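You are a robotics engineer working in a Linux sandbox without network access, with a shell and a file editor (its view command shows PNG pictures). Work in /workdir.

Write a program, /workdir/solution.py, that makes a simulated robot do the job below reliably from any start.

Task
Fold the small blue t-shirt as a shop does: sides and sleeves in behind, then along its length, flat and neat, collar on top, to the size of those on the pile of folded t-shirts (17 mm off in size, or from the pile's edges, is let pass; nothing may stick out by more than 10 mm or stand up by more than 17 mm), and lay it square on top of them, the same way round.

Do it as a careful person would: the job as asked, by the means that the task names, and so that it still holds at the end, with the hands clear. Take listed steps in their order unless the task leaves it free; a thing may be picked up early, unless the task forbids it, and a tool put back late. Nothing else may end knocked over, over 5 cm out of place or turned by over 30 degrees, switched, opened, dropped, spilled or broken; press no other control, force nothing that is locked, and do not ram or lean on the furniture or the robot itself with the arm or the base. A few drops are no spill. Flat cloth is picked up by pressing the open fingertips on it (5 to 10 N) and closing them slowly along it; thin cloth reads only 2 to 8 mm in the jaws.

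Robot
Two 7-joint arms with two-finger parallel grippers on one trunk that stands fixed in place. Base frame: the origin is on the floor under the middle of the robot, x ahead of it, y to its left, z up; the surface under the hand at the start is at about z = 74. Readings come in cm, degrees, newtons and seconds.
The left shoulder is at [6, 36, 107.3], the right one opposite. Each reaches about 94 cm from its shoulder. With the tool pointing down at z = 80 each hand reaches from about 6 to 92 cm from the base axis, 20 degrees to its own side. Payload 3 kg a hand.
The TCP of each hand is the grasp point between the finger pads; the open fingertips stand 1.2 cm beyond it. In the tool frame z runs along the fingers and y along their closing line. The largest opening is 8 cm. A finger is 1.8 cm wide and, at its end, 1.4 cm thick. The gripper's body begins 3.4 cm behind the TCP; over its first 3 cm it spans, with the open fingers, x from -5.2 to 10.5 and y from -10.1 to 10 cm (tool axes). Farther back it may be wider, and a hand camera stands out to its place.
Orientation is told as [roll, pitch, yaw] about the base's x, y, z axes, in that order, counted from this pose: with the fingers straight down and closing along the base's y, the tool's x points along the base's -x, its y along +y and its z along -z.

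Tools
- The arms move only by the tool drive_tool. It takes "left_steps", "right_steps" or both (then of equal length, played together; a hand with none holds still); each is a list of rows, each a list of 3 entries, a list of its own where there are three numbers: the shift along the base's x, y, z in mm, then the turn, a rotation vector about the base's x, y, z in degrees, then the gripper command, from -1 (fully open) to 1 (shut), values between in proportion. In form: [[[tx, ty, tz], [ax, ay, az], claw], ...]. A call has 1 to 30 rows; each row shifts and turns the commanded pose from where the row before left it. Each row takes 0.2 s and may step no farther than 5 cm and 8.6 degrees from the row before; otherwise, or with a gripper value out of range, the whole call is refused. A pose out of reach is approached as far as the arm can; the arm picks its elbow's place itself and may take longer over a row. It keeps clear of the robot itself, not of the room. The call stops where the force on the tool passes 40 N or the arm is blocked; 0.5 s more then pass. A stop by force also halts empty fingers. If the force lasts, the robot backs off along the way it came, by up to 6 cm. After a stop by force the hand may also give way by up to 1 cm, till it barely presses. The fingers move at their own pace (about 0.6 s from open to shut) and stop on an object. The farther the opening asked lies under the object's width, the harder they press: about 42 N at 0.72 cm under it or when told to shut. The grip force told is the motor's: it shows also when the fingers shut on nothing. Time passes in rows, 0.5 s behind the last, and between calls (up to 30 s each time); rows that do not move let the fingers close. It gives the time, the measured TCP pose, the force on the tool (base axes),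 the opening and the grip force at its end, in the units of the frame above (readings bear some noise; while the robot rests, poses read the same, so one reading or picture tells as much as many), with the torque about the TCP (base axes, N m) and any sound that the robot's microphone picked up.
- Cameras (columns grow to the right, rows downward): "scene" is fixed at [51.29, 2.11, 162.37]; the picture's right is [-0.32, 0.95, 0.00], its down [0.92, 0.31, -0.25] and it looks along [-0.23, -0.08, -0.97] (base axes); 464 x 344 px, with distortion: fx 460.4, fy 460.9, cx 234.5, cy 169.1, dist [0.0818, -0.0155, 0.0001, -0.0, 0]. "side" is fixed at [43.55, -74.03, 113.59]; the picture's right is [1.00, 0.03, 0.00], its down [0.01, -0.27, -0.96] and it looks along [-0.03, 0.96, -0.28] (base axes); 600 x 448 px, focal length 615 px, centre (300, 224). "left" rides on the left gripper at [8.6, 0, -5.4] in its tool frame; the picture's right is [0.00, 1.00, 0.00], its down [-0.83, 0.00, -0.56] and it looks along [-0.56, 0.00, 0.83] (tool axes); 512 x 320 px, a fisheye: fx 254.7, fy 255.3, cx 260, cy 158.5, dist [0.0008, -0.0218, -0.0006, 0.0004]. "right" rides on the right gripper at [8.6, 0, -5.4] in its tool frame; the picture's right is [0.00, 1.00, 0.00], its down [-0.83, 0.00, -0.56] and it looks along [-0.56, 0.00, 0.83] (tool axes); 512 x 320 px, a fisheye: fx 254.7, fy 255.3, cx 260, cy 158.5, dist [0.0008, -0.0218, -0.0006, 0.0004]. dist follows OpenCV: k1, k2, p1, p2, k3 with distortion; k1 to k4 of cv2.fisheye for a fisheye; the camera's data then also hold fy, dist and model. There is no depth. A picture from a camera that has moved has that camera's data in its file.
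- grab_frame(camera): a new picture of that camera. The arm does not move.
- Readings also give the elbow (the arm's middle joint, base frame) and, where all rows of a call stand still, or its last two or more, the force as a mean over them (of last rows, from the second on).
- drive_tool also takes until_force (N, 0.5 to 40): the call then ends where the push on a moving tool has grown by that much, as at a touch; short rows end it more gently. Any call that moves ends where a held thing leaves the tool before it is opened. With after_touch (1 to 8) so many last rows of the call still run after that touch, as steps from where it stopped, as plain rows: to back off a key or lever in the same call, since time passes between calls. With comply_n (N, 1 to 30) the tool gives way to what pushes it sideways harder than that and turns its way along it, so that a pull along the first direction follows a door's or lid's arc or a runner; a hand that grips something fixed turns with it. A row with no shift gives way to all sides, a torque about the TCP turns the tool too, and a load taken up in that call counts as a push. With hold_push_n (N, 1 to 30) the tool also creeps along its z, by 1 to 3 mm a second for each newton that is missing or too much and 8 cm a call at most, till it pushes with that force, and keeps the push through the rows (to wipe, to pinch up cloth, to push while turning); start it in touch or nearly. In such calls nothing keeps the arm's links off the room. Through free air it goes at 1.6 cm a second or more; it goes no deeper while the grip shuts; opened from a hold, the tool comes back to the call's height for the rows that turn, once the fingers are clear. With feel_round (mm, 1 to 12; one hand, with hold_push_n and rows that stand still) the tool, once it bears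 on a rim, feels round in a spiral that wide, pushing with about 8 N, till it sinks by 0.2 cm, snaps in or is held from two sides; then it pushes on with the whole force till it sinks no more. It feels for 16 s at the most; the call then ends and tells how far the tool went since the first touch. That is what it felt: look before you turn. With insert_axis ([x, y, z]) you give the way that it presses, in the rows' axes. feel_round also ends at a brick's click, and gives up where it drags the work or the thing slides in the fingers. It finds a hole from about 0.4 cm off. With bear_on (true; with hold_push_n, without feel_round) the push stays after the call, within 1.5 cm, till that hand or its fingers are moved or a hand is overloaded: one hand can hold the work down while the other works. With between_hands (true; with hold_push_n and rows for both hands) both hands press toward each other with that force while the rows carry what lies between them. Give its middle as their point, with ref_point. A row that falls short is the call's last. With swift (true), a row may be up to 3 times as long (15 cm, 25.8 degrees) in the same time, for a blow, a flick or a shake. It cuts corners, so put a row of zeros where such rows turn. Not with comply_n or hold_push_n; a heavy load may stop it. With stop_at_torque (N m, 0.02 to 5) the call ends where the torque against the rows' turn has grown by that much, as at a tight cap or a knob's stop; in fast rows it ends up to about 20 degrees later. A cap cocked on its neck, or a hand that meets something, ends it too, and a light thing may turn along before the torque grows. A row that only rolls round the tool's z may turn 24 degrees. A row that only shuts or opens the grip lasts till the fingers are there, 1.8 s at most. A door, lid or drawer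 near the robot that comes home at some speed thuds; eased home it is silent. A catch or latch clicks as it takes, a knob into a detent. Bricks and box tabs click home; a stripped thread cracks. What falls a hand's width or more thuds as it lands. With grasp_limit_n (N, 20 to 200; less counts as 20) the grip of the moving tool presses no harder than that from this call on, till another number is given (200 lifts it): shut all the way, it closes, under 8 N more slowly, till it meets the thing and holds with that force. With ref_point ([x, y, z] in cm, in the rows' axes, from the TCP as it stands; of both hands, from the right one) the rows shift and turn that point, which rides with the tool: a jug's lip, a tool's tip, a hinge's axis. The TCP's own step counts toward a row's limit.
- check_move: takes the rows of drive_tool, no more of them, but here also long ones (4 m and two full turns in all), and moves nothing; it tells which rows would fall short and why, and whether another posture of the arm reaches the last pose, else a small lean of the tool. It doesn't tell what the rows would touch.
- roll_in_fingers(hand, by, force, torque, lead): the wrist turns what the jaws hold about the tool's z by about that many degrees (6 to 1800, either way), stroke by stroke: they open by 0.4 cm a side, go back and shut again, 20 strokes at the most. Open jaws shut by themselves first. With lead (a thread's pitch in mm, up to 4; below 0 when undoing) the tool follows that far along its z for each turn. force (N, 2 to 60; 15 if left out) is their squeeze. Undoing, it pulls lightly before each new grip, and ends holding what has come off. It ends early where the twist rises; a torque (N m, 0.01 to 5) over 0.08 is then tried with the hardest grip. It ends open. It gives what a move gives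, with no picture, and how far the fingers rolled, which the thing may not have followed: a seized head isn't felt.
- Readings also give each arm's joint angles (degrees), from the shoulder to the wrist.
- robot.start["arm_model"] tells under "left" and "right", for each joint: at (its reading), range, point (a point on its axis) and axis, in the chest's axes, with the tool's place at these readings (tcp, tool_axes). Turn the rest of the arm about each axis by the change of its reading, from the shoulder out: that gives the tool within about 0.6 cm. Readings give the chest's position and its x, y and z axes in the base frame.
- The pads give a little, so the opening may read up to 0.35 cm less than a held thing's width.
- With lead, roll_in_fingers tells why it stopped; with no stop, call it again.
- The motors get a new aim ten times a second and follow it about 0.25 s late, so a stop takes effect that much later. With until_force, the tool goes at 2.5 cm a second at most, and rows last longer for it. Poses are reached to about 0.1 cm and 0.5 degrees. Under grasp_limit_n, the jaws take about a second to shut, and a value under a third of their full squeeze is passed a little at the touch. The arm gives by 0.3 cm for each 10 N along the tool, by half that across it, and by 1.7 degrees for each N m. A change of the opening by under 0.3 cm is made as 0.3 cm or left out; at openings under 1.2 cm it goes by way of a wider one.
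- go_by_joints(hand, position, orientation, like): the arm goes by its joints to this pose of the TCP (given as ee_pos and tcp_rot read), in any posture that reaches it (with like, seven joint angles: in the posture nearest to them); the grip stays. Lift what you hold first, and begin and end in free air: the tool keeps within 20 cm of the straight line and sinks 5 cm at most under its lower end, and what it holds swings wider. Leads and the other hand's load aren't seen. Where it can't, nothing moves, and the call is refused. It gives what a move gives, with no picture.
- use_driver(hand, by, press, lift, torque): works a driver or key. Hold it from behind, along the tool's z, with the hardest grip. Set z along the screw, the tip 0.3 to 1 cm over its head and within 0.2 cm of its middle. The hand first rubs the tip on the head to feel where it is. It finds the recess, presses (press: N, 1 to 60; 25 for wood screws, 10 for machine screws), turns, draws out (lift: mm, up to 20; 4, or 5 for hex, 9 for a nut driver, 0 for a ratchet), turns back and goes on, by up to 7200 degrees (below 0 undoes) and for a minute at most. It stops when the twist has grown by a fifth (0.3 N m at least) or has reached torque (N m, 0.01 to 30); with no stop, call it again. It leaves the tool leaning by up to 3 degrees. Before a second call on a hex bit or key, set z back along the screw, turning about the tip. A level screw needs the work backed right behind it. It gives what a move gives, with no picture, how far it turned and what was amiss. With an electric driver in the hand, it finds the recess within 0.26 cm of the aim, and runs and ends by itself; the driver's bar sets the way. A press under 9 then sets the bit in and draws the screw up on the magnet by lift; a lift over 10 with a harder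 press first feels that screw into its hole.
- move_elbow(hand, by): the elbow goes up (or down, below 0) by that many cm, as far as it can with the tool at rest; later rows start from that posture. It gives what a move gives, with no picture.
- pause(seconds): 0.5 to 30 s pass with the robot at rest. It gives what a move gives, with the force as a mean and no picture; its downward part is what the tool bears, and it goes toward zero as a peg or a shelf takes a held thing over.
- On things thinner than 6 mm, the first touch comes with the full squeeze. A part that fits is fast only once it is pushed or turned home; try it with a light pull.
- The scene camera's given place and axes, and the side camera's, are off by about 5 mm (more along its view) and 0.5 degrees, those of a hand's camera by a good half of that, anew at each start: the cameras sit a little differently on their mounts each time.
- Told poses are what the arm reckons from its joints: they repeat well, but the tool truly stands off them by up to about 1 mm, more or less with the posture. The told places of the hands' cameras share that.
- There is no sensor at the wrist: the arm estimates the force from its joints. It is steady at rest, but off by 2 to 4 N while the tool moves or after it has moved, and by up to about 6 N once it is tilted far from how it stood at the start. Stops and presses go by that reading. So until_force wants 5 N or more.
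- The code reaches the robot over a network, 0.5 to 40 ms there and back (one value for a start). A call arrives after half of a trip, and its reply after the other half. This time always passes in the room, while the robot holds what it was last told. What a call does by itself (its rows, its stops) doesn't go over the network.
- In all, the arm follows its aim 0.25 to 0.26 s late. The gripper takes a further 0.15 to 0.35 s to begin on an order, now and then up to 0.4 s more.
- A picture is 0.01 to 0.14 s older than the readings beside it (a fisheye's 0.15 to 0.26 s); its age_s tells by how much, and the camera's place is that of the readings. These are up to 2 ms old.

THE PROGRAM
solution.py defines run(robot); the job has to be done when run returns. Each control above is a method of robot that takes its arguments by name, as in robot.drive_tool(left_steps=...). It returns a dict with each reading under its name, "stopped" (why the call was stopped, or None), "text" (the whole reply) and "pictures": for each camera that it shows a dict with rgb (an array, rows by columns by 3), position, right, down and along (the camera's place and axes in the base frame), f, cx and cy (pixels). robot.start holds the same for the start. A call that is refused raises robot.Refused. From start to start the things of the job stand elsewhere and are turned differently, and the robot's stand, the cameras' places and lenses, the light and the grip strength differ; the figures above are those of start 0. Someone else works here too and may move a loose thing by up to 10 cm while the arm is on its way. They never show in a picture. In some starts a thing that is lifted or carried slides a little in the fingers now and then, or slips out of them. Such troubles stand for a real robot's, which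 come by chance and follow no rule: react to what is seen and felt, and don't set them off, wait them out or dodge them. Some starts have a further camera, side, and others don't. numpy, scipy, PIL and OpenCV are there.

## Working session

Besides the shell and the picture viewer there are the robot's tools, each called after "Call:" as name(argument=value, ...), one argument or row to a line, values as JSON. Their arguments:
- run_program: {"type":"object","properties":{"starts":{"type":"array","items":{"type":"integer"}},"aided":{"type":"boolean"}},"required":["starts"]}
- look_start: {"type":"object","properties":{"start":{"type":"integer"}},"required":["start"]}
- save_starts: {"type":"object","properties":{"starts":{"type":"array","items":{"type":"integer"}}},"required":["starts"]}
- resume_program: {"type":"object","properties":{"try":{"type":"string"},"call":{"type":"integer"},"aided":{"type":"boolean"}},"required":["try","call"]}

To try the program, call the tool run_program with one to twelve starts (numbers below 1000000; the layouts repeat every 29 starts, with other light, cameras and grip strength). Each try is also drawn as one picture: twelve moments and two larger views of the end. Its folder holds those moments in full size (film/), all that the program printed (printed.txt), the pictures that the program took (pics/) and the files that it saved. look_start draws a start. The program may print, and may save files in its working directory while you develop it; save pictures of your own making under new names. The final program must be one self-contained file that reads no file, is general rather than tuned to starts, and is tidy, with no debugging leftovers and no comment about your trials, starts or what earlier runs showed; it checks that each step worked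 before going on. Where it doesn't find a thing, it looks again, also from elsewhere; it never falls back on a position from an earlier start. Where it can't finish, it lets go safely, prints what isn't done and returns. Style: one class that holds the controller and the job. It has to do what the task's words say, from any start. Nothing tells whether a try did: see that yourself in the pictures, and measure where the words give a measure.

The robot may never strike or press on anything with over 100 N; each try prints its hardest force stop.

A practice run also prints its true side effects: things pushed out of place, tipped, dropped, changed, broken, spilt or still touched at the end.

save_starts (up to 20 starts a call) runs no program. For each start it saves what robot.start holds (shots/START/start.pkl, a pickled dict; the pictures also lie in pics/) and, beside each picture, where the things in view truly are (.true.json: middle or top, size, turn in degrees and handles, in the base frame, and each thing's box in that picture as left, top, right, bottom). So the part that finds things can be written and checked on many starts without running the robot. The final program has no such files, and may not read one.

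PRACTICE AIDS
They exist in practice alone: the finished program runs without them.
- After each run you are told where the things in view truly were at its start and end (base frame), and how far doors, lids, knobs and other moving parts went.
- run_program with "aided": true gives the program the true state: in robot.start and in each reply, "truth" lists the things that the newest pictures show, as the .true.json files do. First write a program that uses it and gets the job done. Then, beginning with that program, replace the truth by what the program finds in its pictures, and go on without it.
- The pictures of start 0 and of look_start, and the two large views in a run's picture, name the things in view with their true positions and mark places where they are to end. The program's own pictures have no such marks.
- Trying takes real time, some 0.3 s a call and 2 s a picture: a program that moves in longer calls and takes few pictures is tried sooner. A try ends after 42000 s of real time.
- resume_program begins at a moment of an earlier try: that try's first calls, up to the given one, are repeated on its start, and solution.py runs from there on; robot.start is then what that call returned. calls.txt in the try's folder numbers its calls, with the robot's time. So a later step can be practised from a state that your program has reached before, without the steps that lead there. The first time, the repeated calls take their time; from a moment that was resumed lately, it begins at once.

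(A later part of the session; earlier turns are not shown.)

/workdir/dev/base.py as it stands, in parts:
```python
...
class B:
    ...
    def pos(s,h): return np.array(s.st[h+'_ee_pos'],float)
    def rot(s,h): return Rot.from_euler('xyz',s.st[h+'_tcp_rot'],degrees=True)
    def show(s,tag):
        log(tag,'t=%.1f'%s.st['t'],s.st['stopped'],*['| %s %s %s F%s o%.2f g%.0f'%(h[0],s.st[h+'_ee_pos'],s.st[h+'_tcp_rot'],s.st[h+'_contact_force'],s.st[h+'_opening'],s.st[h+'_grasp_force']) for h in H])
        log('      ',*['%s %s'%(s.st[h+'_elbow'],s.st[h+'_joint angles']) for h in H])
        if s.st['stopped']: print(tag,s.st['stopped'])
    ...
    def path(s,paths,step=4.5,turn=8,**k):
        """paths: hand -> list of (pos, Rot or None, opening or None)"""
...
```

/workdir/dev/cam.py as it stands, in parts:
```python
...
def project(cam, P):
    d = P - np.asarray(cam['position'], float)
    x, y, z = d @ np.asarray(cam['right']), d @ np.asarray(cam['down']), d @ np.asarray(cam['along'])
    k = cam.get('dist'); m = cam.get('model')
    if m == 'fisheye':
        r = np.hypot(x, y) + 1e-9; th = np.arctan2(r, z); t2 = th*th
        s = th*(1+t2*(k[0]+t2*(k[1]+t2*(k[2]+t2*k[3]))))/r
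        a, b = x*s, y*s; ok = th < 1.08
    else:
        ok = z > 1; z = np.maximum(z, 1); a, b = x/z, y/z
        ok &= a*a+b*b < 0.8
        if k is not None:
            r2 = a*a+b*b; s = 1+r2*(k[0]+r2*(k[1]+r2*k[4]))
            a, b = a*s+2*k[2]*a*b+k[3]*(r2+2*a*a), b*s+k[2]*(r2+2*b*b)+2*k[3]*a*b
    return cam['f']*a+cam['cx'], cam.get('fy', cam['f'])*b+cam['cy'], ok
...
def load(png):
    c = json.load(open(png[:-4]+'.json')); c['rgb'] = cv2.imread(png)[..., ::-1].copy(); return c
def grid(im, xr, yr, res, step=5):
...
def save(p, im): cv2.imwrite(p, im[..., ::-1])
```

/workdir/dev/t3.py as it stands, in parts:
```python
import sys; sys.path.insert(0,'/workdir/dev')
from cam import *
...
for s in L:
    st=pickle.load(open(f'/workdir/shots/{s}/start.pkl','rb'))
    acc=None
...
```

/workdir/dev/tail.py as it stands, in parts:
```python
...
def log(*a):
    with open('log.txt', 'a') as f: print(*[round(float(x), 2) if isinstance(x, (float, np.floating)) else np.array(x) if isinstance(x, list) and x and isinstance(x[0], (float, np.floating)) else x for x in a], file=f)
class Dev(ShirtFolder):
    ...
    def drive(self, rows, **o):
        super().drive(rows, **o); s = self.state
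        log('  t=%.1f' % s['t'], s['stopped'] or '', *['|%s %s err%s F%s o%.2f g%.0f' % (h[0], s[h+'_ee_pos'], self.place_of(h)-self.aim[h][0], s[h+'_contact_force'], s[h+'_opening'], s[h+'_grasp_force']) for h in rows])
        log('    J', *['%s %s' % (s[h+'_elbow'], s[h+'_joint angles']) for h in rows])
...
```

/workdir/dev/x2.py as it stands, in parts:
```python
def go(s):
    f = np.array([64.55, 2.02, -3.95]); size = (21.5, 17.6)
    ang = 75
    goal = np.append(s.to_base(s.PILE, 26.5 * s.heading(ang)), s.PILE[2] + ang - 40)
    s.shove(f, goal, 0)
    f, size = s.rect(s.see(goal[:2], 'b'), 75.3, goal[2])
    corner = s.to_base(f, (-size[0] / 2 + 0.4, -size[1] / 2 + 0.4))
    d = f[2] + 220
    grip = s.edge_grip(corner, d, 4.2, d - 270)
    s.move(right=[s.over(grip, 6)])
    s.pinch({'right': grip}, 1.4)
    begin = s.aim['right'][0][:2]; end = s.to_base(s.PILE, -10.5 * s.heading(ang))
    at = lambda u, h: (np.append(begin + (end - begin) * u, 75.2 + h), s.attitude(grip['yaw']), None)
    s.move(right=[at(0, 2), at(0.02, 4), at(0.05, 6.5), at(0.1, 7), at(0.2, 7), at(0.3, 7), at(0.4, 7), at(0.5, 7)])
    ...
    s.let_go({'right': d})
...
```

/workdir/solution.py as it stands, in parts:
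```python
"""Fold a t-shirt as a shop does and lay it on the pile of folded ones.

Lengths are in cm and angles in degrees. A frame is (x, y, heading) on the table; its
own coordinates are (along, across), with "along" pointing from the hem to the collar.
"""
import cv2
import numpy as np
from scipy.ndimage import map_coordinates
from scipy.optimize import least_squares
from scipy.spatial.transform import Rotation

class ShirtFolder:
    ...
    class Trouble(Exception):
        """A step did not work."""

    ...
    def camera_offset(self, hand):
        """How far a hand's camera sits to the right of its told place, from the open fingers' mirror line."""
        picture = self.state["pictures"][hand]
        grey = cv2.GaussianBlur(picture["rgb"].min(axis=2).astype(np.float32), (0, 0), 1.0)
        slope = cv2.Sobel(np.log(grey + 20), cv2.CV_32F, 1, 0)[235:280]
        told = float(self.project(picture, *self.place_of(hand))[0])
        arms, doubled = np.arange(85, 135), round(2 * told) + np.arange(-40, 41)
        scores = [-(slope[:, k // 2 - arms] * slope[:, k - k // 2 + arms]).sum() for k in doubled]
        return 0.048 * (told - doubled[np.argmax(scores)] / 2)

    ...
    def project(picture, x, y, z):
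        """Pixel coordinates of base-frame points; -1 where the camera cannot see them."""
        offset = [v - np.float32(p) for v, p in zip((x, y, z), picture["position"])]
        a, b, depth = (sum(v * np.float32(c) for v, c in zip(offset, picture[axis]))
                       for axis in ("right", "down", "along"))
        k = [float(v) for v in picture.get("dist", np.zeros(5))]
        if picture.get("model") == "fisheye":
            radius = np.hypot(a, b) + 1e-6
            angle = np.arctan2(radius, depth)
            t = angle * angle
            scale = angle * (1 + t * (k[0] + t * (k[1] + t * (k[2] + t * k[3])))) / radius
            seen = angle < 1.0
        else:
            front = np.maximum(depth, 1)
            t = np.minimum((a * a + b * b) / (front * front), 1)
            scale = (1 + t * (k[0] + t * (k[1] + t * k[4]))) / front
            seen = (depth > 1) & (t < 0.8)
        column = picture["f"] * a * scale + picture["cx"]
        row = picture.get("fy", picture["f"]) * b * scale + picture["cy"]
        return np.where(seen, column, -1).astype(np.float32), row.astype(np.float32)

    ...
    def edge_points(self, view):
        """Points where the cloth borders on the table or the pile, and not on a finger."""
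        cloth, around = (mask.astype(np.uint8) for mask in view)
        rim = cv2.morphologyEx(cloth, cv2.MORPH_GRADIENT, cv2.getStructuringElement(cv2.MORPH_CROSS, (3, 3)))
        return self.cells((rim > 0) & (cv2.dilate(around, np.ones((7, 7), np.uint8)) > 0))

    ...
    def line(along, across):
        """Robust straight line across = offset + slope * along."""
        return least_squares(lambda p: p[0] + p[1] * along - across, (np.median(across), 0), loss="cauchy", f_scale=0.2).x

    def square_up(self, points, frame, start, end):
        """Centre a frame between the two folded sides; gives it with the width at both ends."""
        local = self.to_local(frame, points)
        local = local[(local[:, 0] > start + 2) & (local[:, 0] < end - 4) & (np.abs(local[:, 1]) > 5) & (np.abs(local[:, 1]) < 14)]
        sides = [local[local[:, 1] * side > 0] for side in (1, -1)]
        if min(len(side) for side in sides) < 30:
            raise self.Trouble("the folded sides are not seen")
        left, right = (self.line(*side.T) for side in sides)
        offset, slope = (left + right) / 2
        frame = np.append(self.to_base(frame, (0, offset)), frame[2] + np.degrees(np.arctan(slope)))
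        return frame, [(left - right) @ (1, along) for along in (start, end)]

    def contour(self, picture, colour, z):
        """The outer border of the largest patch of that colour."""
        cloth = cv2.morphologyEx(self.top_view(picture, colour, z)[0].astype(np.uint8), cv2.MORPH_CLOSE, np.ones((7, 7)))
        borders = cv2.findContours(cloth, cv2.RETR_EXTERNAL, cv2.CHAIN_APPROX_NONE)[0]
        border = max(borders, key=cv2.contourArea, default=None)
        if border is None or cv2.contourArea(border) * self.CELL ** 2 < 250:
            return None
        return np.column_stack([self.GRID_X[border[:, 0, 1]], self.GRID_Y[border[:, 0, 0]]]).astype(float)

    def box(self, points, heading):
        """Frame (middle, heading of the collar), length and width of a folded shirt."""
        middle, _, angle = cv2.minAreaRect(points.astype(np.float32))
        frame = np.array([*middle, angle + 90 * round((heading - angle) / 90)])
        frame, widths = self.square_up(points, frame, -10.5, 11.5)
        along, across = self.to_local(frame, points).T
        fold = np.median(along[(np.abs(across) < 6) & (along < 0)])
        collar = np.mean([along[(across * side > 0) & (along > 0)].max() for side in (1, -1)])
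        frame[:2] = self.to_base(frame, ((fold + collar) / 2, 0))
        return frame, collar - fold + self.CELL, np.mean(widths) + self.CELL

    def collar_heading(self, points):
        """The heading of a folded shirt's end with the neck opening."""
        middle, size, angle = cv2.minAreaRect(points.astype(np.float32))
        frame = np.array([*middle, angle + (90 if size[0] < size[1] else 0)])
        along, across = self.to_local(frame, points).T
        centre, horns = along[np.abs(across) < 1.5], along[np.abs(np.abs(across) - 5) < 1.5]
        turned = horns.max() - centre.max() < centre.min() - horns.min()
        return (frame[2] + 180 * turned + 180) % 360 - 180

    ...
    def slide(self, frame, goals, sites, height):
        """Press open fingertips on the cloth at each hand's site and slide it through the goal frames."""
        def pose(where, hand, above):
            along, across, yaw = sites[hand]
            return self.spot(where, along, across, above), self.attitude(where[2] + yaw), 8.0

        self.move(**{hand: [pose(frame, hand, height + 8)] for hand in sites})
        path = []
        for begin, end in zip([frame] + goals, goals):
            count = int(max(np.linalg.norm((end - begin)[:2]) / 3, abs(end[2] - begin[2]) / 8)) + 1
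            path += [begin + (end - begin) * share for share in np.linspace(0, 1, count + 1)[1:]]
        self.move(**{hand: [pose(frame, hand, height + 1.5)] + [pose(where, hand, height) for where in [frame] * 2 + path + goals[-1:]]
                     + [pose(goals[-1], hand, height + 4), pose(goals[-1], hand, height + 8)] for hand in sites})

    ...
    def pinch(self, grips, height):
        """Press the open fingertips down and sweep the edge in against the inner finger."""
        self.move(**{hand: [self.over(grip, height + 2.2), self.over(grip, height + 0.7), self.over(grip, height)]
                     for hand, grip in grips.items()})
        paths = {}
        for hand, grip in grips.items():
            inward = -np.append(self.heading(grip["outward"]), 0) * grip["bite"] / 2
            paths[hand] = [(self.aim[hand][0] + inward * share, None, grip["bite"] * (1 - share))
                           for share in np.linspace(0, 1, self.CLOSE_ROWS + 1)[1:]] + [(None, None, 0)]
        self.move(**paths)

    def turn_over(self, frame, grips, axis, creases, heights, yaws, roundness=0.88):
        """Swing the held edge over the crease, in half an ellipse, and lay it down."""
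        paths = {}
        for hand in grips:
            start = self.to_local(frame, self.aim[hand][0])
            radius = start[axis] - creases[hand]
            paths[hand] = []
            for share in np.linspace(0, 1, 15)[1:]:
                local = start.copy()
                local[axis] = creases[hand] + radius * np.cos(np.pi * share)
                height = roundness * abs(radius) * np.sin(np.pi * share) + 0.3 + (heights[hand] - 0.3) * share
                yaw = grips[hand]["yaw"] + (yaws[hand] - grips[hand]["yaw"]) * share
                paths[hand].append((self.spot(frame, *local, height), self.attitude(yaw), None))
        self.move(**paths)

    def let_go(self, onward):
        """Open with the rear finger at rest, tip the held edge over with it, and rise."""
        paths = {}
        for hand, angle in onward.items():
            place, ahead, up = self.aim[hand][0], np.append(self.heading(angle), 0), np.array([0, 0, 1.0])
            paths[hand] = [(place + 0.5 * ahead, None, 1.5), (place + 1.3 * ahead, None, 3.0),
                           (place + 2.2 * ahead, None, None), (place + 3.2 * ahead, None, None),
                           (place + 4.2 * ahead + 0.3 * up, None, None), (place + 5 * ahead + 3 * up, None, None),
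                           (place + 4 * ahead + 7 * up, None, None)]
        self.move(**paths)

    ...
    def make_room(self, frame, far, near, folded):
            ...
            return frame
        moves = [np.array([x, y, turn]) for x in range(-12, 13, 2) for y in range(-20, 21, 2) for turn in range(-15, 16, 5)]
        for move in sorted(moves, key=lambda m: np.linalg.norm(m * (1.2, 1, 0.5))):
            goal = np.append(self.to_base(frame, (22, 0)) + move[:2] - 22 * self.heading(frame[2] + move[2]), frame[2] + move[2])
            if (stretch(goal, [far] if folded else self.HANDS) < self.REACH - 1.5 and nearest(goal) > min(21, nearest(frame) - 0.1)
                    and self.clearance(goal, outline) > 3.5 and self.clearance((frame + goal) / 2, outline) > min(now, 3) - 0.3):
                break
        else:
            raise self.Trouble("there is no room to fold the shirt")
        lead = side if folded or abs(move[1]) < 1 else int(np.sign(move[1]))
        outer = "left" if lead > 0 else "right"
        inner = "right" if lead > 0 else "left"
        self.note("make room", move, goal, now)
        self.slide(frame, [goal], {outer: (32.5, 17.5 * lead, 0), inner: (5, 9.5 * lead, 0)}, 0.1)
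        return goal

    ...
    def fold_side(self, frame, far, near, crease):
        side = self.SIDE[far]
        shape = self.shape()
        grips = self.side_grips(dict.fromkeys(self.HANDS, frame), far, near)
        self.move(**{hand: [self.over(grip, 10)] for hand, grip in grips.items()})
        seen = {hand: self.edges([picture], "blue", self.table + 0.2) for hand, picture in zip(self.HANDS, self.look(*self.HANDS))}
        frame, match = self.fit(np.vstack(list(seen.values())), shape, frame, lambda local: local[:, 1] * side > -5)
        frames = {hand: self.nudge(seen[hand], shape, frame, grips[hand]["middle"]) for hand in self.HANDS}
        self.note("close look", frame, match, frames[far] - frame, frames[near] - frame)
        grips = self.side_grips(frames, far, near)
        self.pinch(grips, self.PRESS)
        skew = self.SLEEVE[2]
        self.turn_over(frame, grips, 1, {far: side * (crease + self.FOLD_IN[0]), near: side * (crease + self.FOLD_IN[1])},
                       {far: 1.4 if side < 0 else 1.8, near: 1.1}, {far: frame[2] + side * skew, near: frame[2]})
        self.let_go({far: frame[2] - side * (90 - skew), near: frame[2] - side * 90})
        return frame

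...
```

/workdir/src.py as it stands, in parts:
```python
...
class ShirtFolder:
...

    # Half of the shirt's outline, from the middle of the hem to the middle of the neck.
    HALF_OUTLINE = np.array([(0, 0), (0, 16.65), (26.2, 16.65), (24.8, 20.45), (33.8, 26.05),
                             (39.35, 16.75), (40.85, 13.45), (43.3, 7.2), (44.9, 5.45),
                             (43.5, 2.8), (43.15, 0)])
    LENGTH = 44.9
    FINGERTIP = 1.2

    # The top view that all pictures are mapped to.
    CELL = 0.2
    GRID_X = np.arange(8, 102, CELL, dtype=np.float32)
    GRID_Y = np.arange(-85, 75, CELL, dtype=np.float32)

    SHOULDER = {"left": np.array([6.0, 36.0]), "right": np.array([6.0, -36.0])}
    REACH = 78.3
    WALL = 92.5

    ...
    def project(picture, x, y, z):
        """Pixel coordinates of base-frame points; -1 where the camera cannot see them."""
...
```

View /tmp/m.png

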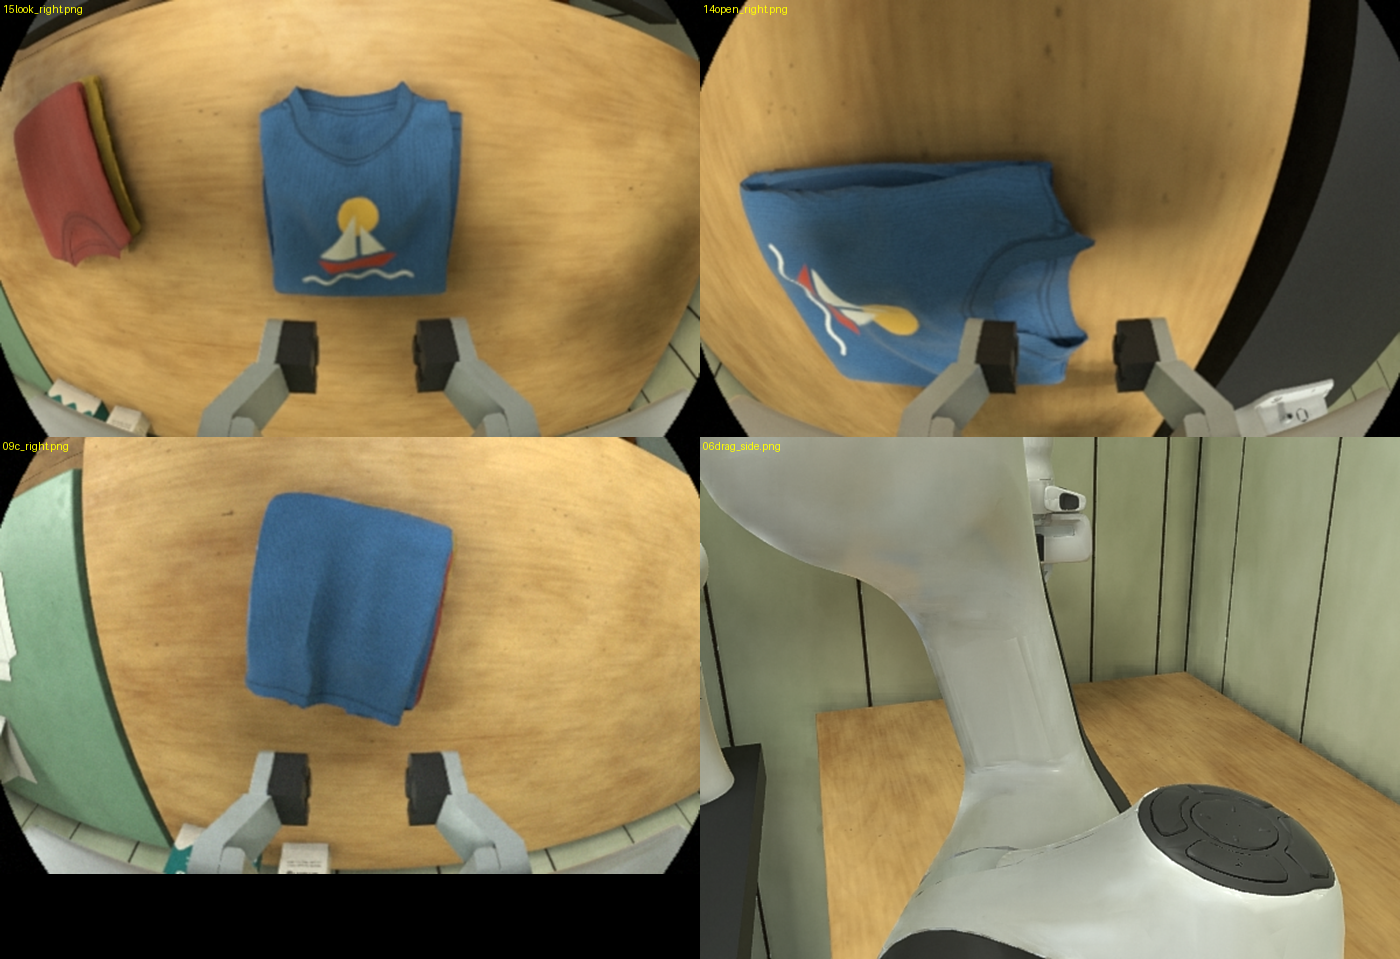

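```bash
cd /workdir && cp src.py dev/src_v2.py && rm -f /tmp/m.png && cat > dev/t4.py <<'E'
import sys; sys.path[:0]=['/workdir','/workdir/dev']
from cam import *
import src_v2 as src
F=src.ShirtFolder
GX=np.arange(8,120,0.5,dtype='f4'); GY=np.arange(-85,75,0.5,dtype='f4')
def wood(p):
    r,g,b=cv2.split(cv2.GaussianBlur(p['rgb'].astype('f4'),(0,0),0.7))
    s=r+g+b+15
    w=((r-g)/s>0.035)&((g-b)/s>0.04)
    maps=F.project(p,GX[:,None],GY[None,:],np.float32(74))
    return cv2.remap(w.astype('u1'),*maps,cv2.INTER_NEAREST)
ims=[]
for s in range(29):
    st=pickle.load(open(f'/workdir/shots/{s}/start.pkl','rb'))
    im=np.zeros((len(GX),len(GY),3),'u1')
    for i,c in enumerate(['left','right','scene']): im[...,i]=wood(st['pictures'][c])*255
    im=np.ascontiguousarray(im[::-1,::-1]); im=cv2.resize(im,None,fx=.8,fy=.8,interpolation=cv2.INTER_AREA); cv2.putText(im,str(s),(5,20),0,0.6,(255,128,0),2); ims.append(im)
ims.append(0*ims[0])
save('/tmp/m.png',np.vstack([np.hstack(ims[i:i+6]) for i in range(0,30,6)]))
E
python3 dev/t4.py; grep -h -B3 '^pinch' runs/008_start207/log.txt runs/009_start207/log.txt | grep -v '   J' | cut -c1-200; grep -n 'def \|drive\|move' dev/x2.py | head -40
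```

```text
  t=66.8  |r [70.77, -30.92, 76.21] err[0.06 0.13 0.21] F[-2.0, -1.3, 5.3] o0.54 g41
pinch [(0.54, 41.2)]
--
  t=62.6  |r [57.82, -27.28, 76.19] err[0.01 0.09 0.21] F[-0.2, -1.4, 5.7] o0.61 g21
pinch [(0.61, 21.4)]
1:def go(s):
10:    s.move(right=[s.over(grip, 6)])
14:    s.move(right=[at(0, 2), at(0.02, 4), at(0.05, 6.5), at(0.1, 7), at(0.2, 7), at(0.3, 7), at(0.4, 7), at(0.5, 7)])
16:    s.move(right=[at(0.6, 7), at(0.7, 7), at(0.8, 7), at(0.9, 6.5), at(1, 5.4)])
```

View /tmp/m.png

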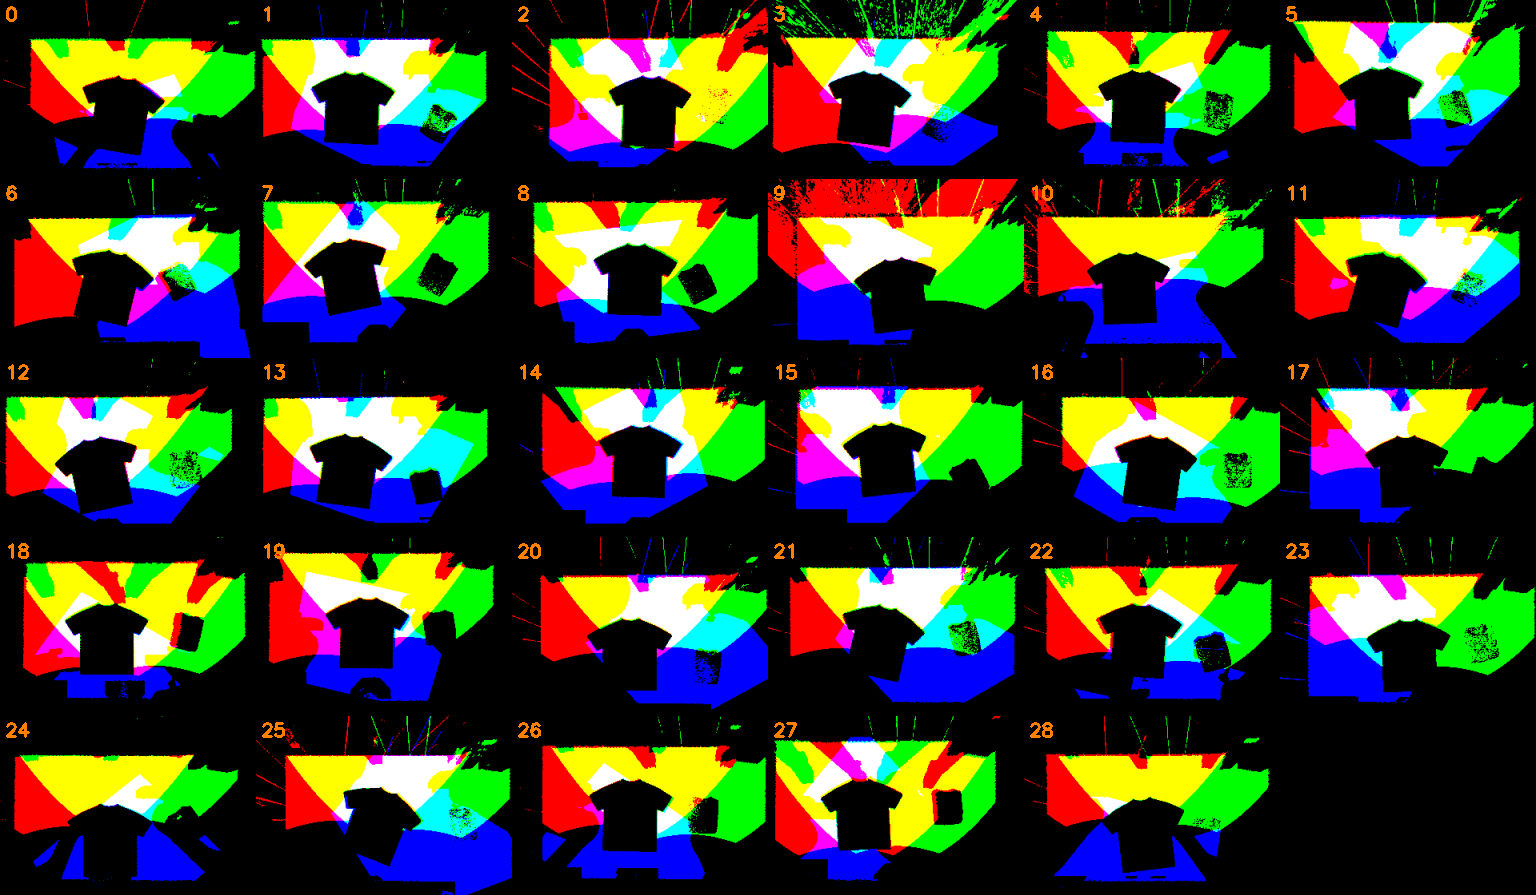

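```bash
cd /workdir && cat > src.py <<'E'
"""Fold a t-shirt as a shop does and lay it on the pile of folded ones.

The shirt lies face down. Both hands fold each side in, then the collar half over the
hem half, which brings the front to the top. The packet is turned round on the table,
and the right hand draws it up onto the pile by a corner of its fold.

Lengths are in cm and angles in degrees. A frame is (x, y, heading) on the table; its own
coordinates are (along, across), with "along" pointing toward the collar. A pose is
(x, y, z, yaw, lean toward x, lean toward y, opening).
"""
import cv2
import numpy as np
from scipy.ndimage import map_coordinates
from scipy.optimize import least_squares
from scipy.spatial.transform import Rotation


class ShirtFolder:
    HANDS = ("left", "right")
    SIDE = {"left": 1, "right": -1}
    OTHER = {"left": "right", "right": "left"}
    SHOULDER = {"left": np.array([6.0, 36.0, 107.3]), "right": np.array([6.0, -36.0, 107.3])}
    WRIST_REACH = 70.0
    FINGERTIP = 1.2
    TRIES = 4

    # Half of the shirt's outline, from the middle of the hem to the middle of the neck.
    HALF_OUTLINE = np.array([(0, 0), (0, 16.65), (26.2, 16.65), (24.8, 20.45), (33.8, 26.05),
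                             (39.35, 16.75), (40.85, 13.45), (43.3, 7.2), (44.9, 5.45),
                             (43.5, 2.8), (43.15, 0)])
    LENGTH = 44.9

    # The top view that all pictures are mapped to.
    CELL = 0.2
    GRID_X = np.arange(8, 116, CELL, dtype=np.float32)
    GRID_Y = np.arange(-85, 75, CELL, dtype=np.float32)

    # Side fold grips: along, across, skew of the closing line, bite, allowance for the fold's roundness.
    SLEEVE = (34.0, 25.9, 10, 3.3, 1.15)
    HEM = (1.8, 16.65, 0, 3.0, 0.75)
    PRESS = -0.1
    END_BITE = 4.6
    END_ACROSS = 7.5
    END_ROUND = 0.88
    END_LAY = 1.5
    PULL_BITE = 4.2
    PULL_PRESS = 0.55
    PULL_HEIGHT = 2.8
    # A packet drawn by its corner trails like a cart whose axle is this far behind the grip.
    TRAIL = 18.0
    PAT = 1.4

    class Trouble(Exception):
        """A step did not work."""

    def __init__(self, robot):
        self.robot = robot
        self.state = robot.start
        self.table = 74.0
        self.rise = 4.0
        self.shirt = self.pile = self.packet = None
        self.length = self.width = self.front = None
        self.folded = set()
        self.bare = np.zeros((len(self.GRID_X), len(self.GRID_Y)), bool)
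        self.camera_shift = {hand: self.camera_offset(hand) for hand in self.HANDS}
        self.aim = {hand: np.array([0, 0, 0, 0, 0, 0, self.state[hand + "_opening"]], float) for hand in self.HANDS}
        self.sent = {}
        for hand in self.HANDS:
            self.resync(hand)

    # ------------------------------------------------------------------ geometry

    @staticmethod
    def heading(angle):
        return np.array([np.cos(np.radians(angle)), np.sin(np.radians(angle))])

    @staticmethod
    def bearing(vector):
        return np.degrees(np.arctan2(vector[1], vector[0]))

    def to_base(self, frame, local):
        c, s = self.heading(frame[2])
        return np.asarray(local) @ np.array([[c, s], [-s, c]]) + frame[:2]

    def to_local(self, frame, points):
        c, s = self.heading(frame[2])
        return (np.asarray(points)[..., :2] - frame[:2]) @ np.array([[c, -s], [s, c]])

    def moved(self, frame, along, across, turn=0):
        return np.append(self.to_base(frame, (along, across)), frame[2] + turn)

    @staticmethod
    def trace(corners):
        return np.vstack([np.linspace(a, b, 12) for a, b in zip(corners, corners[1:])])

    def rectangle(self, margin=0.0):
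        corners = np.array([(1, 1), (1, -1), (-1, -1), (-1, 1), (1, 1)])
        return self.trace(corners * (self.length / 2 + margin, self.width / 2 + margin))

    def clearance(self, frame, outline):
        """The least distance of an outline from the pile."""
        local = np.abs(self.to_local(self.pile, self.to_base(frame, outline))) - (self.length / 2, self.width / 2)
        return np.linalg.norm(np.maximum(local, 0), axis=1).min()

    def span(self, hand, frame, along, across):
        """The level distance of a point of the frame from a shoulder."""
        return np.linalg.norm(self.to_base(frame, (along, across)) - self.SHOULDER[hand][:2])

    # -------------------------------------------------------------------- motion

    def pose(self, point, height, yaw, opening, lean=(0, 0)):
        """The fingertips this high above a point of the table."""
        return np.array([*point, self.table + self.FINGERTIP + height, yaw, *lean, opening], float)

    @staticmethod
    def changed(pose, shift=(0, 0), up=0.0, opening=None):
        return np.array([*(pose[:2] + shift), pose[2] + up, *pose[3:6], pose[6] if opening is None else opening])

    @staticmethod
    def attitude(yaw, lean):
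        return Rotation.from_rotvec((lean[1], -lean[0], 0), degrees=True) * Rotation.from_euler("z", yaw, degrees=True)

    def overstretch(self, hand, pose):
        outward = self.heading(self.bearing(pose[:2] - self.SHOULDER[hand][:2]))
        wrist = pose[:3] + self.attitude(pose[3], pose[4:6]).apply((0, 0, 20.7)) - 8.8 * np.append(outward, 0)
        return np.linalg.norm(wrist - self.SHOULDER[hand]) - self.WRIST_REACH

    def command(self, hand, pose):
        """The TCP's place and attitude for a pose; at full stretch the hand leans about its closing line."""
        share = np.cos(np.radians(pose[3] - self.bearing(pose[:2] - self.SHOULDER[hand][:2])))
        extra = np.clip(3.3 * max(self.overstretch(hand, pose), 0) * share, -15, 15)
        lift = 0.9 * abs(np.sin(np.radians(extra))) + self.FINGERTIP * (np.cos(np.radians(extra)) - 1)
        return pose[:3] + (0, 0, lift), self.attitude(pose[3], pose[4:6] + extra * self.heading(pose[3]))

    def place_of(self, hand):
        return np.array(self.state[hand + "_ee_pos"], float)

    def resync(self, hand):
        """Take the measured pose as the commanded one."""
        attitude = Rotation.from_euler("xyz", self.state[hand + "_tcp_rot"], degrees=True)
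        down = attitude.apply((0, 0, -1))
        lean = self.heading(self.bearing(down)) * np.degrees(np.arccos(min(-down[2], 1)))
        turn = (self.attitude(self.aim[hand][3], lean).inv() * attitude).as_rotvec(degrees=True)[2]
        self.aim[hand] = np.array([*self.place_of(hand), self.aim[hand][3] + turn, *lean, self.aim[hand][6]])
        self.sent[hand] = (self.place_of(hand), attitude)

    def rows_through(self, hand, begin, poses):
        rows = []
        for pose in poses:
            place, attitude = self.command(hand, pose)
            rows.append([(10 * (place - begin[0])).tolist(), (attitude * begin[1].inv()).as_rotvec(degrees=True).tolist(),
                         float(np.clip(1 - pose[6] / 4, -1, 1))])
            begin = (place, attitude)
        return rows

    def subdivide(self, begins, ends):
        """Poses for each hand from begin to end, in steps that one row may take."""
        for count in range(1, 100):
            legs = {hand: np.linspace(begins[hand], ends[hand], count + 1)[1:] for hand in ends}
            rows = [row for hand in ends for row in self.rows_through(hand, self.command(hand, begins[hand]), legs[hand])]
            if all(np.linalg.norm(shift) < 47 and np.linalg.norm(turn) < 8 for shift, turn, _ in rows):
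                return legs
        raise self.Trouble("a move is too long")

    def drive(self, steps, **options):
        rows = {hand + "_steps": self.rows_through(hand, self.sent[hand], poses) for hand, poses in steps.items()}
        self.state = self.robot.drive_tool(**rows, **options)
        stopped = self.state["stopped"]
        for hand, poses in steps.items():
            self.aim[hand], self.sent[hand] = poses[-1], self.command(hand, poses[-1])
            if not stopped and np.linalg.norm(self.sent[hand][0] - self.place_of(hand)) > 1.5:
                stopped = f"the {hand} hand fell short"
        if stopped:
            for hand in steps:
                self.resync(hand)
        return stopped

    def move(self, **paths):
        """Drive one hand or both together through their waypoints."""
        steps = {hand: [self.aim[hand]] for hand in paths}
        for waypoints in zip(*paths.values()):
            legs = self.subdivide({hand: steps[hand][-1] for hand in paths}, dict(zip(paths, waypoints)))
            for hand in paths:
                steps[hand].extend(legs[hand])
        for first in range(1, len(next(iter(steps.values()))), 30):
            stopped = self.drive({hand: poses[first:first + 30] for hand, poses in steps.items()})
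            if stopped:
                raise self.Trouble(stopped)

    def travel(self, **goals):
        """Go to new poses above the things on the table; two hands pass each other on their own sides."""
        middle = np.mean([(self.aim[hand][1], goal[1]) for hand, goal in goals.items()])
        paths = {}
        for hand, goal in goals.items():
            ways = np.array([self.aim[hand], goal])
            ways[:, 2] = np.maximum(ways[:, 2], self.table + 10)
            if len(goals) == 2:
                ways[:, 1] += self.SIDE[hand] * np.maximum(16 - self.SIDE[hand] * (ways[:, 1] - middle), 0)
            paths[hand] = [*ways, goal]
        self.move(**paths)
        for hand in goals:
            self.raise_elbow(hand)

    def raise_elbow(self, hand):
        """Bring an elbow that has drifted sideways back above the line from shoulder to hand."""
        line = np.append(self.SHOULDER[hand][:2], self.bearing(self.place_of(hand) - self.SHOULDER[hand]))
        along, across = self.to_local(line, self.state[hand + "_elbow"])
        if abs(across) > 9 and along > 5:
            self.state = self.robot.move_elbow(hand=hand, by=10)

    def feel(self, hand, point, expected):
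        """The height of the surface at a point, by touch."""
        above = self.pose(point, expected - self.table + 3.5, self.aim[hand][3], 4.0)
        self.travel(**{hand: above})
        if not self.drive({hand: [self.changed(above, up=-0.25 * row) for row in range(1, 31)]}, until_force=6):
            raise self.Trouble("no surface is felt")
        height = self.place_of(hand)[2] - self.FINGERTIP
        self.move(**{hand: [self.changed(self.aim[hand], up=8)]})
        return height

    # -------------------------------------------------------------------- vision

    def camera_offset(self, hand):
        """How far a hand's camera sits to the right of its told place, from the open fingers' mirror line."""
        picture = self.state["pictures"][hand]
        grey = cv2.GaussianBlur(picture["rgb"].min(axis=2).astype(np.float32), (0, 0), 1.0)
        slope = cv2.Sobel(np.log(grey + 20), cv2.CV_32F, 1, 0)[235:280]
        told = float(self.project(picture, *self.place_of(hand))[0])
        arms, doubled = np.arange(85, 135), round(2 * told) + np.arange(-40, 41)
        scores = [-(slope[:, k // 2 - arms] * slope[:, k - k // 2 + arms]).sum() for k in doubled]
        return 0.048 * (told - doubled[np.argmax(scores)] / 2)

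    def corrected(self, camera, picture):
        shift = self.camera_shift.get(camera, 0.0)
        return {**picture, "position": np.array(picture["position"]) + shift * np.array(picture["right"])}

    def look(self, *cameras):
        return [self.corrected(camera, self.robot.grab_frame(camera=camera)["pictures"][camera]) for camera in cameras]

    def viewpoint(self, hand, frame, floor, distance):
        """The pose within reach from which a hand's camera looks most steeply down on a frame's origin."""
        for lean in range(-12, 16, 3):
            pose = self.pose(frame[:2], floor - self.FINGERTIP, frame[2], 4.0, lean * self.heading(frame[2]))
            pose[:3] += self.attitude(pose[3], pose[4:6]).apply((8.6 - 0.48 * distance, 0, 0.88 * distance - 5.4))
            if self.overstretch(hand, pose) < 0:
                break
        return pose

    @staticmethod
    def project(picture, x, y, z):
        """Pixel coordinates of base-frame points; -1 where the camera cannot see them."""
        offset = [v - np.float32(p) for v, p in zip((x, y, z), picture["position"])]
        a, b, depth = (sum(v * np.float32(c) for v, c in zip(offset, picture[axis]))
                       for axis in ("right", "down", "along"))
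        k = [float(v) for v in picture.get("dist", np.zeros(5))]
        if picture.get("model") == "fisheye":
            radius = np.hypot(a, b) + 1e-6
            angle = np.arctan2(radius, depth)
            t = angle * angle
            scale = angle * (1 + t * (k[0] + t * (k[1] + t * (k[2] + t * k[3])))) / radius
            seen = angle < 1.0
        else:
            front = np.maximum(depth, 1)
            t = np.minimum((a * a + b * b) / (front * front), 1)
            scale = (1 + t * (k[0] + t * (k[1] + t * k[4]))) / front
            seen = (depth > 1) & (t < 0.8)
        column = picture["f"] * a * scale + picture["cx"]
        row = picture.get("fy", picture["f"]) * b * scale + picture["cy"]
        return np.where(seen, column, -1).astype(np.float32), row.astype(np.float32)

    def top_view(self, picture, colour, height):
        """Two masks on a plane at that height above the table: what has the colour, and the table round it."""
        r, g, b = cv2.split(cv2.GaussianBlur(picture["rgb"].astype(np.float32), (0, 0), 0.7))
        total = r + g + b + 15
        cool, red = (b - r) / total, (r - 2 * g + b) / total - 0.09
        around = cool < -0.1
        if colour == "blue":
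            sure = (cool > 0.12) & (b > 1.1 * g)
            score = np.where(cv2.dilate(sure.astype(np.uint8), np.ones((5, 5))) > 0, cool, np.minimum(cool, -0.02))
        elif colour == "red":
            score, around = red, around & (red < -0.05)
        else:
            warm = (r - g) / total
            score = np.minimum(warm - 0.65 * np.percentile(np.append(warm[around & (red < -0.05)], 0.1), 70), -0.1 - cool)
        maps = self.project(picture, self.GRID_X[:, None], self.GRID_Y[None, :], np.float32(self.table + height))
        found = cv2.remap(score.astype(np.float32), *maps, cv2.INTER_LINEAR, borderValue=-1) > 0
        found = cv2.morphologyEx(found.astype(np.uint8), cv2.MORPH_OPEN, cv2.getStructuringElement(cv2.MORPH_CROSS, (3, 3)))
        return found > 0, cv2.remap(around.astype(np.uint8), *maps, cv2.INTER_NEAREST) > 0

    def map_table(self, pictures):
        """Add what the pictures show of the table top."""
        for picture in pictures:
            seen = self.top_view(picture, "wood", 0)[0] | self.top_view(picture, "blue", 0)[0]
            self.bare |= cv2.morphologyEx(seen.astype(np.uint8), cv2.MORPH_OPEN, np.ones((9, 9))) > 0

    def on_table(self, points):
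        cells = (points - (self.GRID_X[0], self.GRID_Y[0])) / self.CELL
        return map_coordinates(self.bare.view(np.uint8), cells.T, order=0) > 0

    def cells(self, mask):
        rows, columns = np.nonzero(mask)
        return np.column_stack([self.GRID_X[rows], self.GRID_Y[columns]]).astype(float)

    def edge_points(self, view):
        """Points where the cloth borders on the table or the pile, and not on a finger."""
        cloth, around = (mask.astype(np.uint8) for mask in view)
        rim = cv2.morphologyEx(cloth, cv2.MORPH_GRADIENT, cv2.getStructuringElement(cv2.MORPH_CROSS, (3, 3)))
        return self.cells((rim > 0) & (cv2.dilate(around, np.ones((7, 7), np.uint8)) > 0))

    def shirt_views(self, pictures):
        return [self.top_view(picture, "blue", 0.2 + 0.15 * len(self.folded)) for picture in pictures]

    def shape(self):
        """Signed distances from the shirt's outline as far as it is folded, on a 1 mm grid."""
        outline = np.vstack([self.HALF_OUTLINE, self.HALF_OUTLINE[::-1] * (1, -1)])
        mask = np.zeros((1000, 1000), np.uint8)
        cv2.fillPoly(mask, [np.round((outline[:, ::-1] * 10 + (500, 200)) * 16).astype(np.int32)], 1, shift=4)
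        for hand in self.folded:
            mask[:, self.SIDE[hand] * (np.arange(1000) - 500) > self.width * 5] = 0
        return (cv2.distanceTransform(1 - mask, cv2.DIST_L2, 5) - cv2.distanceTransform(mask, cv2.DIST_L2, 5)) / 10

    @staticmethod
    def outside(shape, local):
        return map_coordinates(shape, (local * 10 + (200, 500)).T, order=1, mode="nearest")

    def search(self, views):
        """The frame in which the shirt best covers the cloth that the views show."""
        shape = self.shape()
        score = np.clip(sum(cloth.astype(np.float32) - around for cloth, around in views), -1, 1)
        score = cv2.copyMakeBorder(score[::5, ::5], 36, 36, 36, 36, cv2.BORDER_CONSTANT, value=0)
        offsets = np.stack(np.meshgrid(np.arange(-36, 37), np.arange(-36, 37), indexing="ij"), -1).reshape(-1, 2)
        best = (150, None)
        for angle in range(-90, 91, 5):
            local = self.to_local(np.array([0, 0, angle]), offsets) + (self.LENGTH / 2, 0)
            stamp = (self.outside(shape, local) < 0).astype(np.float32).reshape(73, 73)
            _, value, _, (column, row) = cv2.minMaxLoc(cv2.matchTemplate(score, stamp, cv2.TM_CCORR))
            if value > best[0]:
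                best = (value, self.moved(np.array([self.GRID_X[0] + row, self.GRID_Y[0] + column, angle]), -self.LENGTH / 2, 0))
        return best[1]

    def fit(self, points, frame):
        """Refine the shirt's frame on edge points; also gives the share of them that lie on its outline."""
        if len(points) < 100:
            return frame, 0.0
        shape, points = self.shape(), points[::max(1, len(points) // 800)]
        for scale in (1.5, 0.3):
            frame = least_squares(lambda f: self.outside(shape, self.to_local(f, points)), frame, loss="cauchy",
                                  f_scale=scale, max_nfev=25).x
        return frame, float(np.mean(np.abs(self.outside(shape, self.to_local(frame, points))) < 1.0))

    def nudge(self, points, site):
        """The shirt's frame, shifted so that it fits best round one site."""
        shape = self.shape()
        points = points[np.linalg.norm(points - site, axis=1) < 8]
        points = points[np.abs(self.outside(shape, self.to_local(self.shirt, points))) < 2]
        if len(points) < 40:
            return self.shirt
        shift = least_squares(lambda d: np.append(self.outside(shape, self.to_local(self.shirt, points - d)), d), (0.01, 0.01),
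                              loss="cauchy", f_scale=0.3, diff_step=0.1).x
        return self.shirt + np.append(shift, 0)

    @staticmethod
    def line(along, across):
        """Robust straight line across = offset + slope * along."""
        return least_squares(lambda p: p[0] + p[1] * along - across, (np.median(across), 0), loss="cauchy", f_scale=0.2).x

    def square_up(self, points, frame, start, end):
        """Centre a frame between the two folded sides; gives it with the width at both ends."""
        local = self.to_local(frame, points)
        local = local[(local[:, 0] > start + 2) & (local[:, 0] < end - 4) & (np.abs(local[:, 1]) > 5) & (np.abs(local[:, 1]) < 14)]
        sides = [local[local[:, 1] * side > 0] for side in (1, -1)]
        if min(len(side) for side in sides) < 30:
            raise self.Trouble("the folded sides are not seen")
        left, right = (self.line(*side.T) for side in sides)
        offset, slope = (left + right) / 2
        return self.moved(frame, 0, offset, np.degrees(np.arctan(slope))), [(left - right) @ (1, along) for along in (start, end)]

    def contour(self, picture, colour, height):
        """The outer border of the largest patch of that colour."""
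        cloth = cv2.morphologyEx(self.top_view(picture, colour, height)[0].astype(np.uint8), cv2.MORPH_CLOSE, np.ones((7, 7)))
        border = max(cv2.findContours(cloth, cv2.RETR_EXTERNAL, cv2.CHAIN_APPROX_NONE)[0], key=cv2.contourArea, default=None)
        if border is None or cv2.contourArea(border) * self.CELL ** 2 < 100:
            return None
        return np.column_stack([self.GRID_X[border[:, 0, 1]], self.GRID_Y[border[:, 0, 0]]]).astype(float)

    def box(self, points, heading):
        """Frame (middle, heading of the collar), length and width of a folded shirt."""
        middle, _, angle = cv2.minAreaRect(points.astype(np.float32))
        frame = np.array([*middle, angle + 90 * round((heading - angle) / 90)])
        frame, widths = self.square_up(points, frame, -10.5, 11.5)
        along, across = self.to_local(frame, points).T
        fold = np.median(along[(np.abs(across) < 6) & (along < 0)])
        collar = np.mean([along[(across * side > 0) & (along > 0)].max() for side in (1, -1)])
        return self.moved(frame, (fold + collar) / 2, 0), collar - fold + self.CELL, np.mean(widths) + self.CELL

    def collar_heading(self, points):
        """The heading of a folded shirt's end with the neck opening."""
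        middle, size, angle = cv2.minAreaRect(points.astype(np.float32))
        frame = np.array([*middle, angle + (90 if size[0] < size[1] else 0)])
        along, across = self.to_local(frame, points).T
        notch = [(along * end).max() - np.median((along * end)[(np.abs(across) < 2.5) & (along * end > 0)]) for end in (1, -1)]
        return (frame[2] + 180 * (notch[1] > notch[0]) + 180) % 360 - 180

    # ------------------------------------------------------------------- finding

    def look_round(self):
        """Pictures of the whole table, first from the fixed cameras and then from each hand in three places."""
        yield self.look(*(camera for camera in self.robot.start["pictures"]))
        for x, y in ((55, 18), (50, 45), (72, 25)):
            self.travel(**{hand: self.viewpoint(hand, np.array([x, y * side, 0.0]), 0, 42) for hand, side in self.SIDE.items()})
            yield self.look(*self.HANDS)

    def locate_shirt(self, views=None):
        """Find the shirt anywhere on the table."""
        views = views or []
        for pictures in self.look_round():
            views += self.shirt_views(pictures)
            self.shirt = self.search(views)
            if self.shirt is not None:
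                return
        raise self.Trouble("the blue shirt is not seen")

    def inspect_shirt(self, far):
        """Measure the shirt from above with both hands; gives its edge points."""
        for _ in range(self.TRIES):
            self.travel(**{hand: self.viewpoint(hand, self.moved(self.shirt, 31 if hand == far else 16, 16 * side), 0, 36)
                           for hand, side in self.SIDE.items()})
            pictures = self.look(*self.HANDS)
            self.map_table(pictures)
            views = self.shirt_views(pictures)
            points = np.vstack([self.edge_points(view) for view in views])
            frame, match = self.fit(points, self.shirt)
            self.note("inspect", frame, match)
            if match > 0.7:
                self.shirt = frame
                return points
            self.locate_shirt(views)
        raise self.Trouble("the shirt does not have the expected shape")

    def measure_folded(self, frame, colour, floor):
        """Frame, length and width of a folded shirt near a frame, from above by the right hand."""
        for _ in range(self.TRIES):
            facing = frame - (0, 0, 180 * round(frame[2] / 180))
            self.travel(right=self.viewpoint("right", facing, floor + 1, 33))
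            pictures = self.look("right")
            self.map_table(pictures)
            points = self.contour(pictures[0], colour, floor + 1)
            if points is None:
                frame = np.append(self.sighting(colour, floor + 1), frame[2])
                continue
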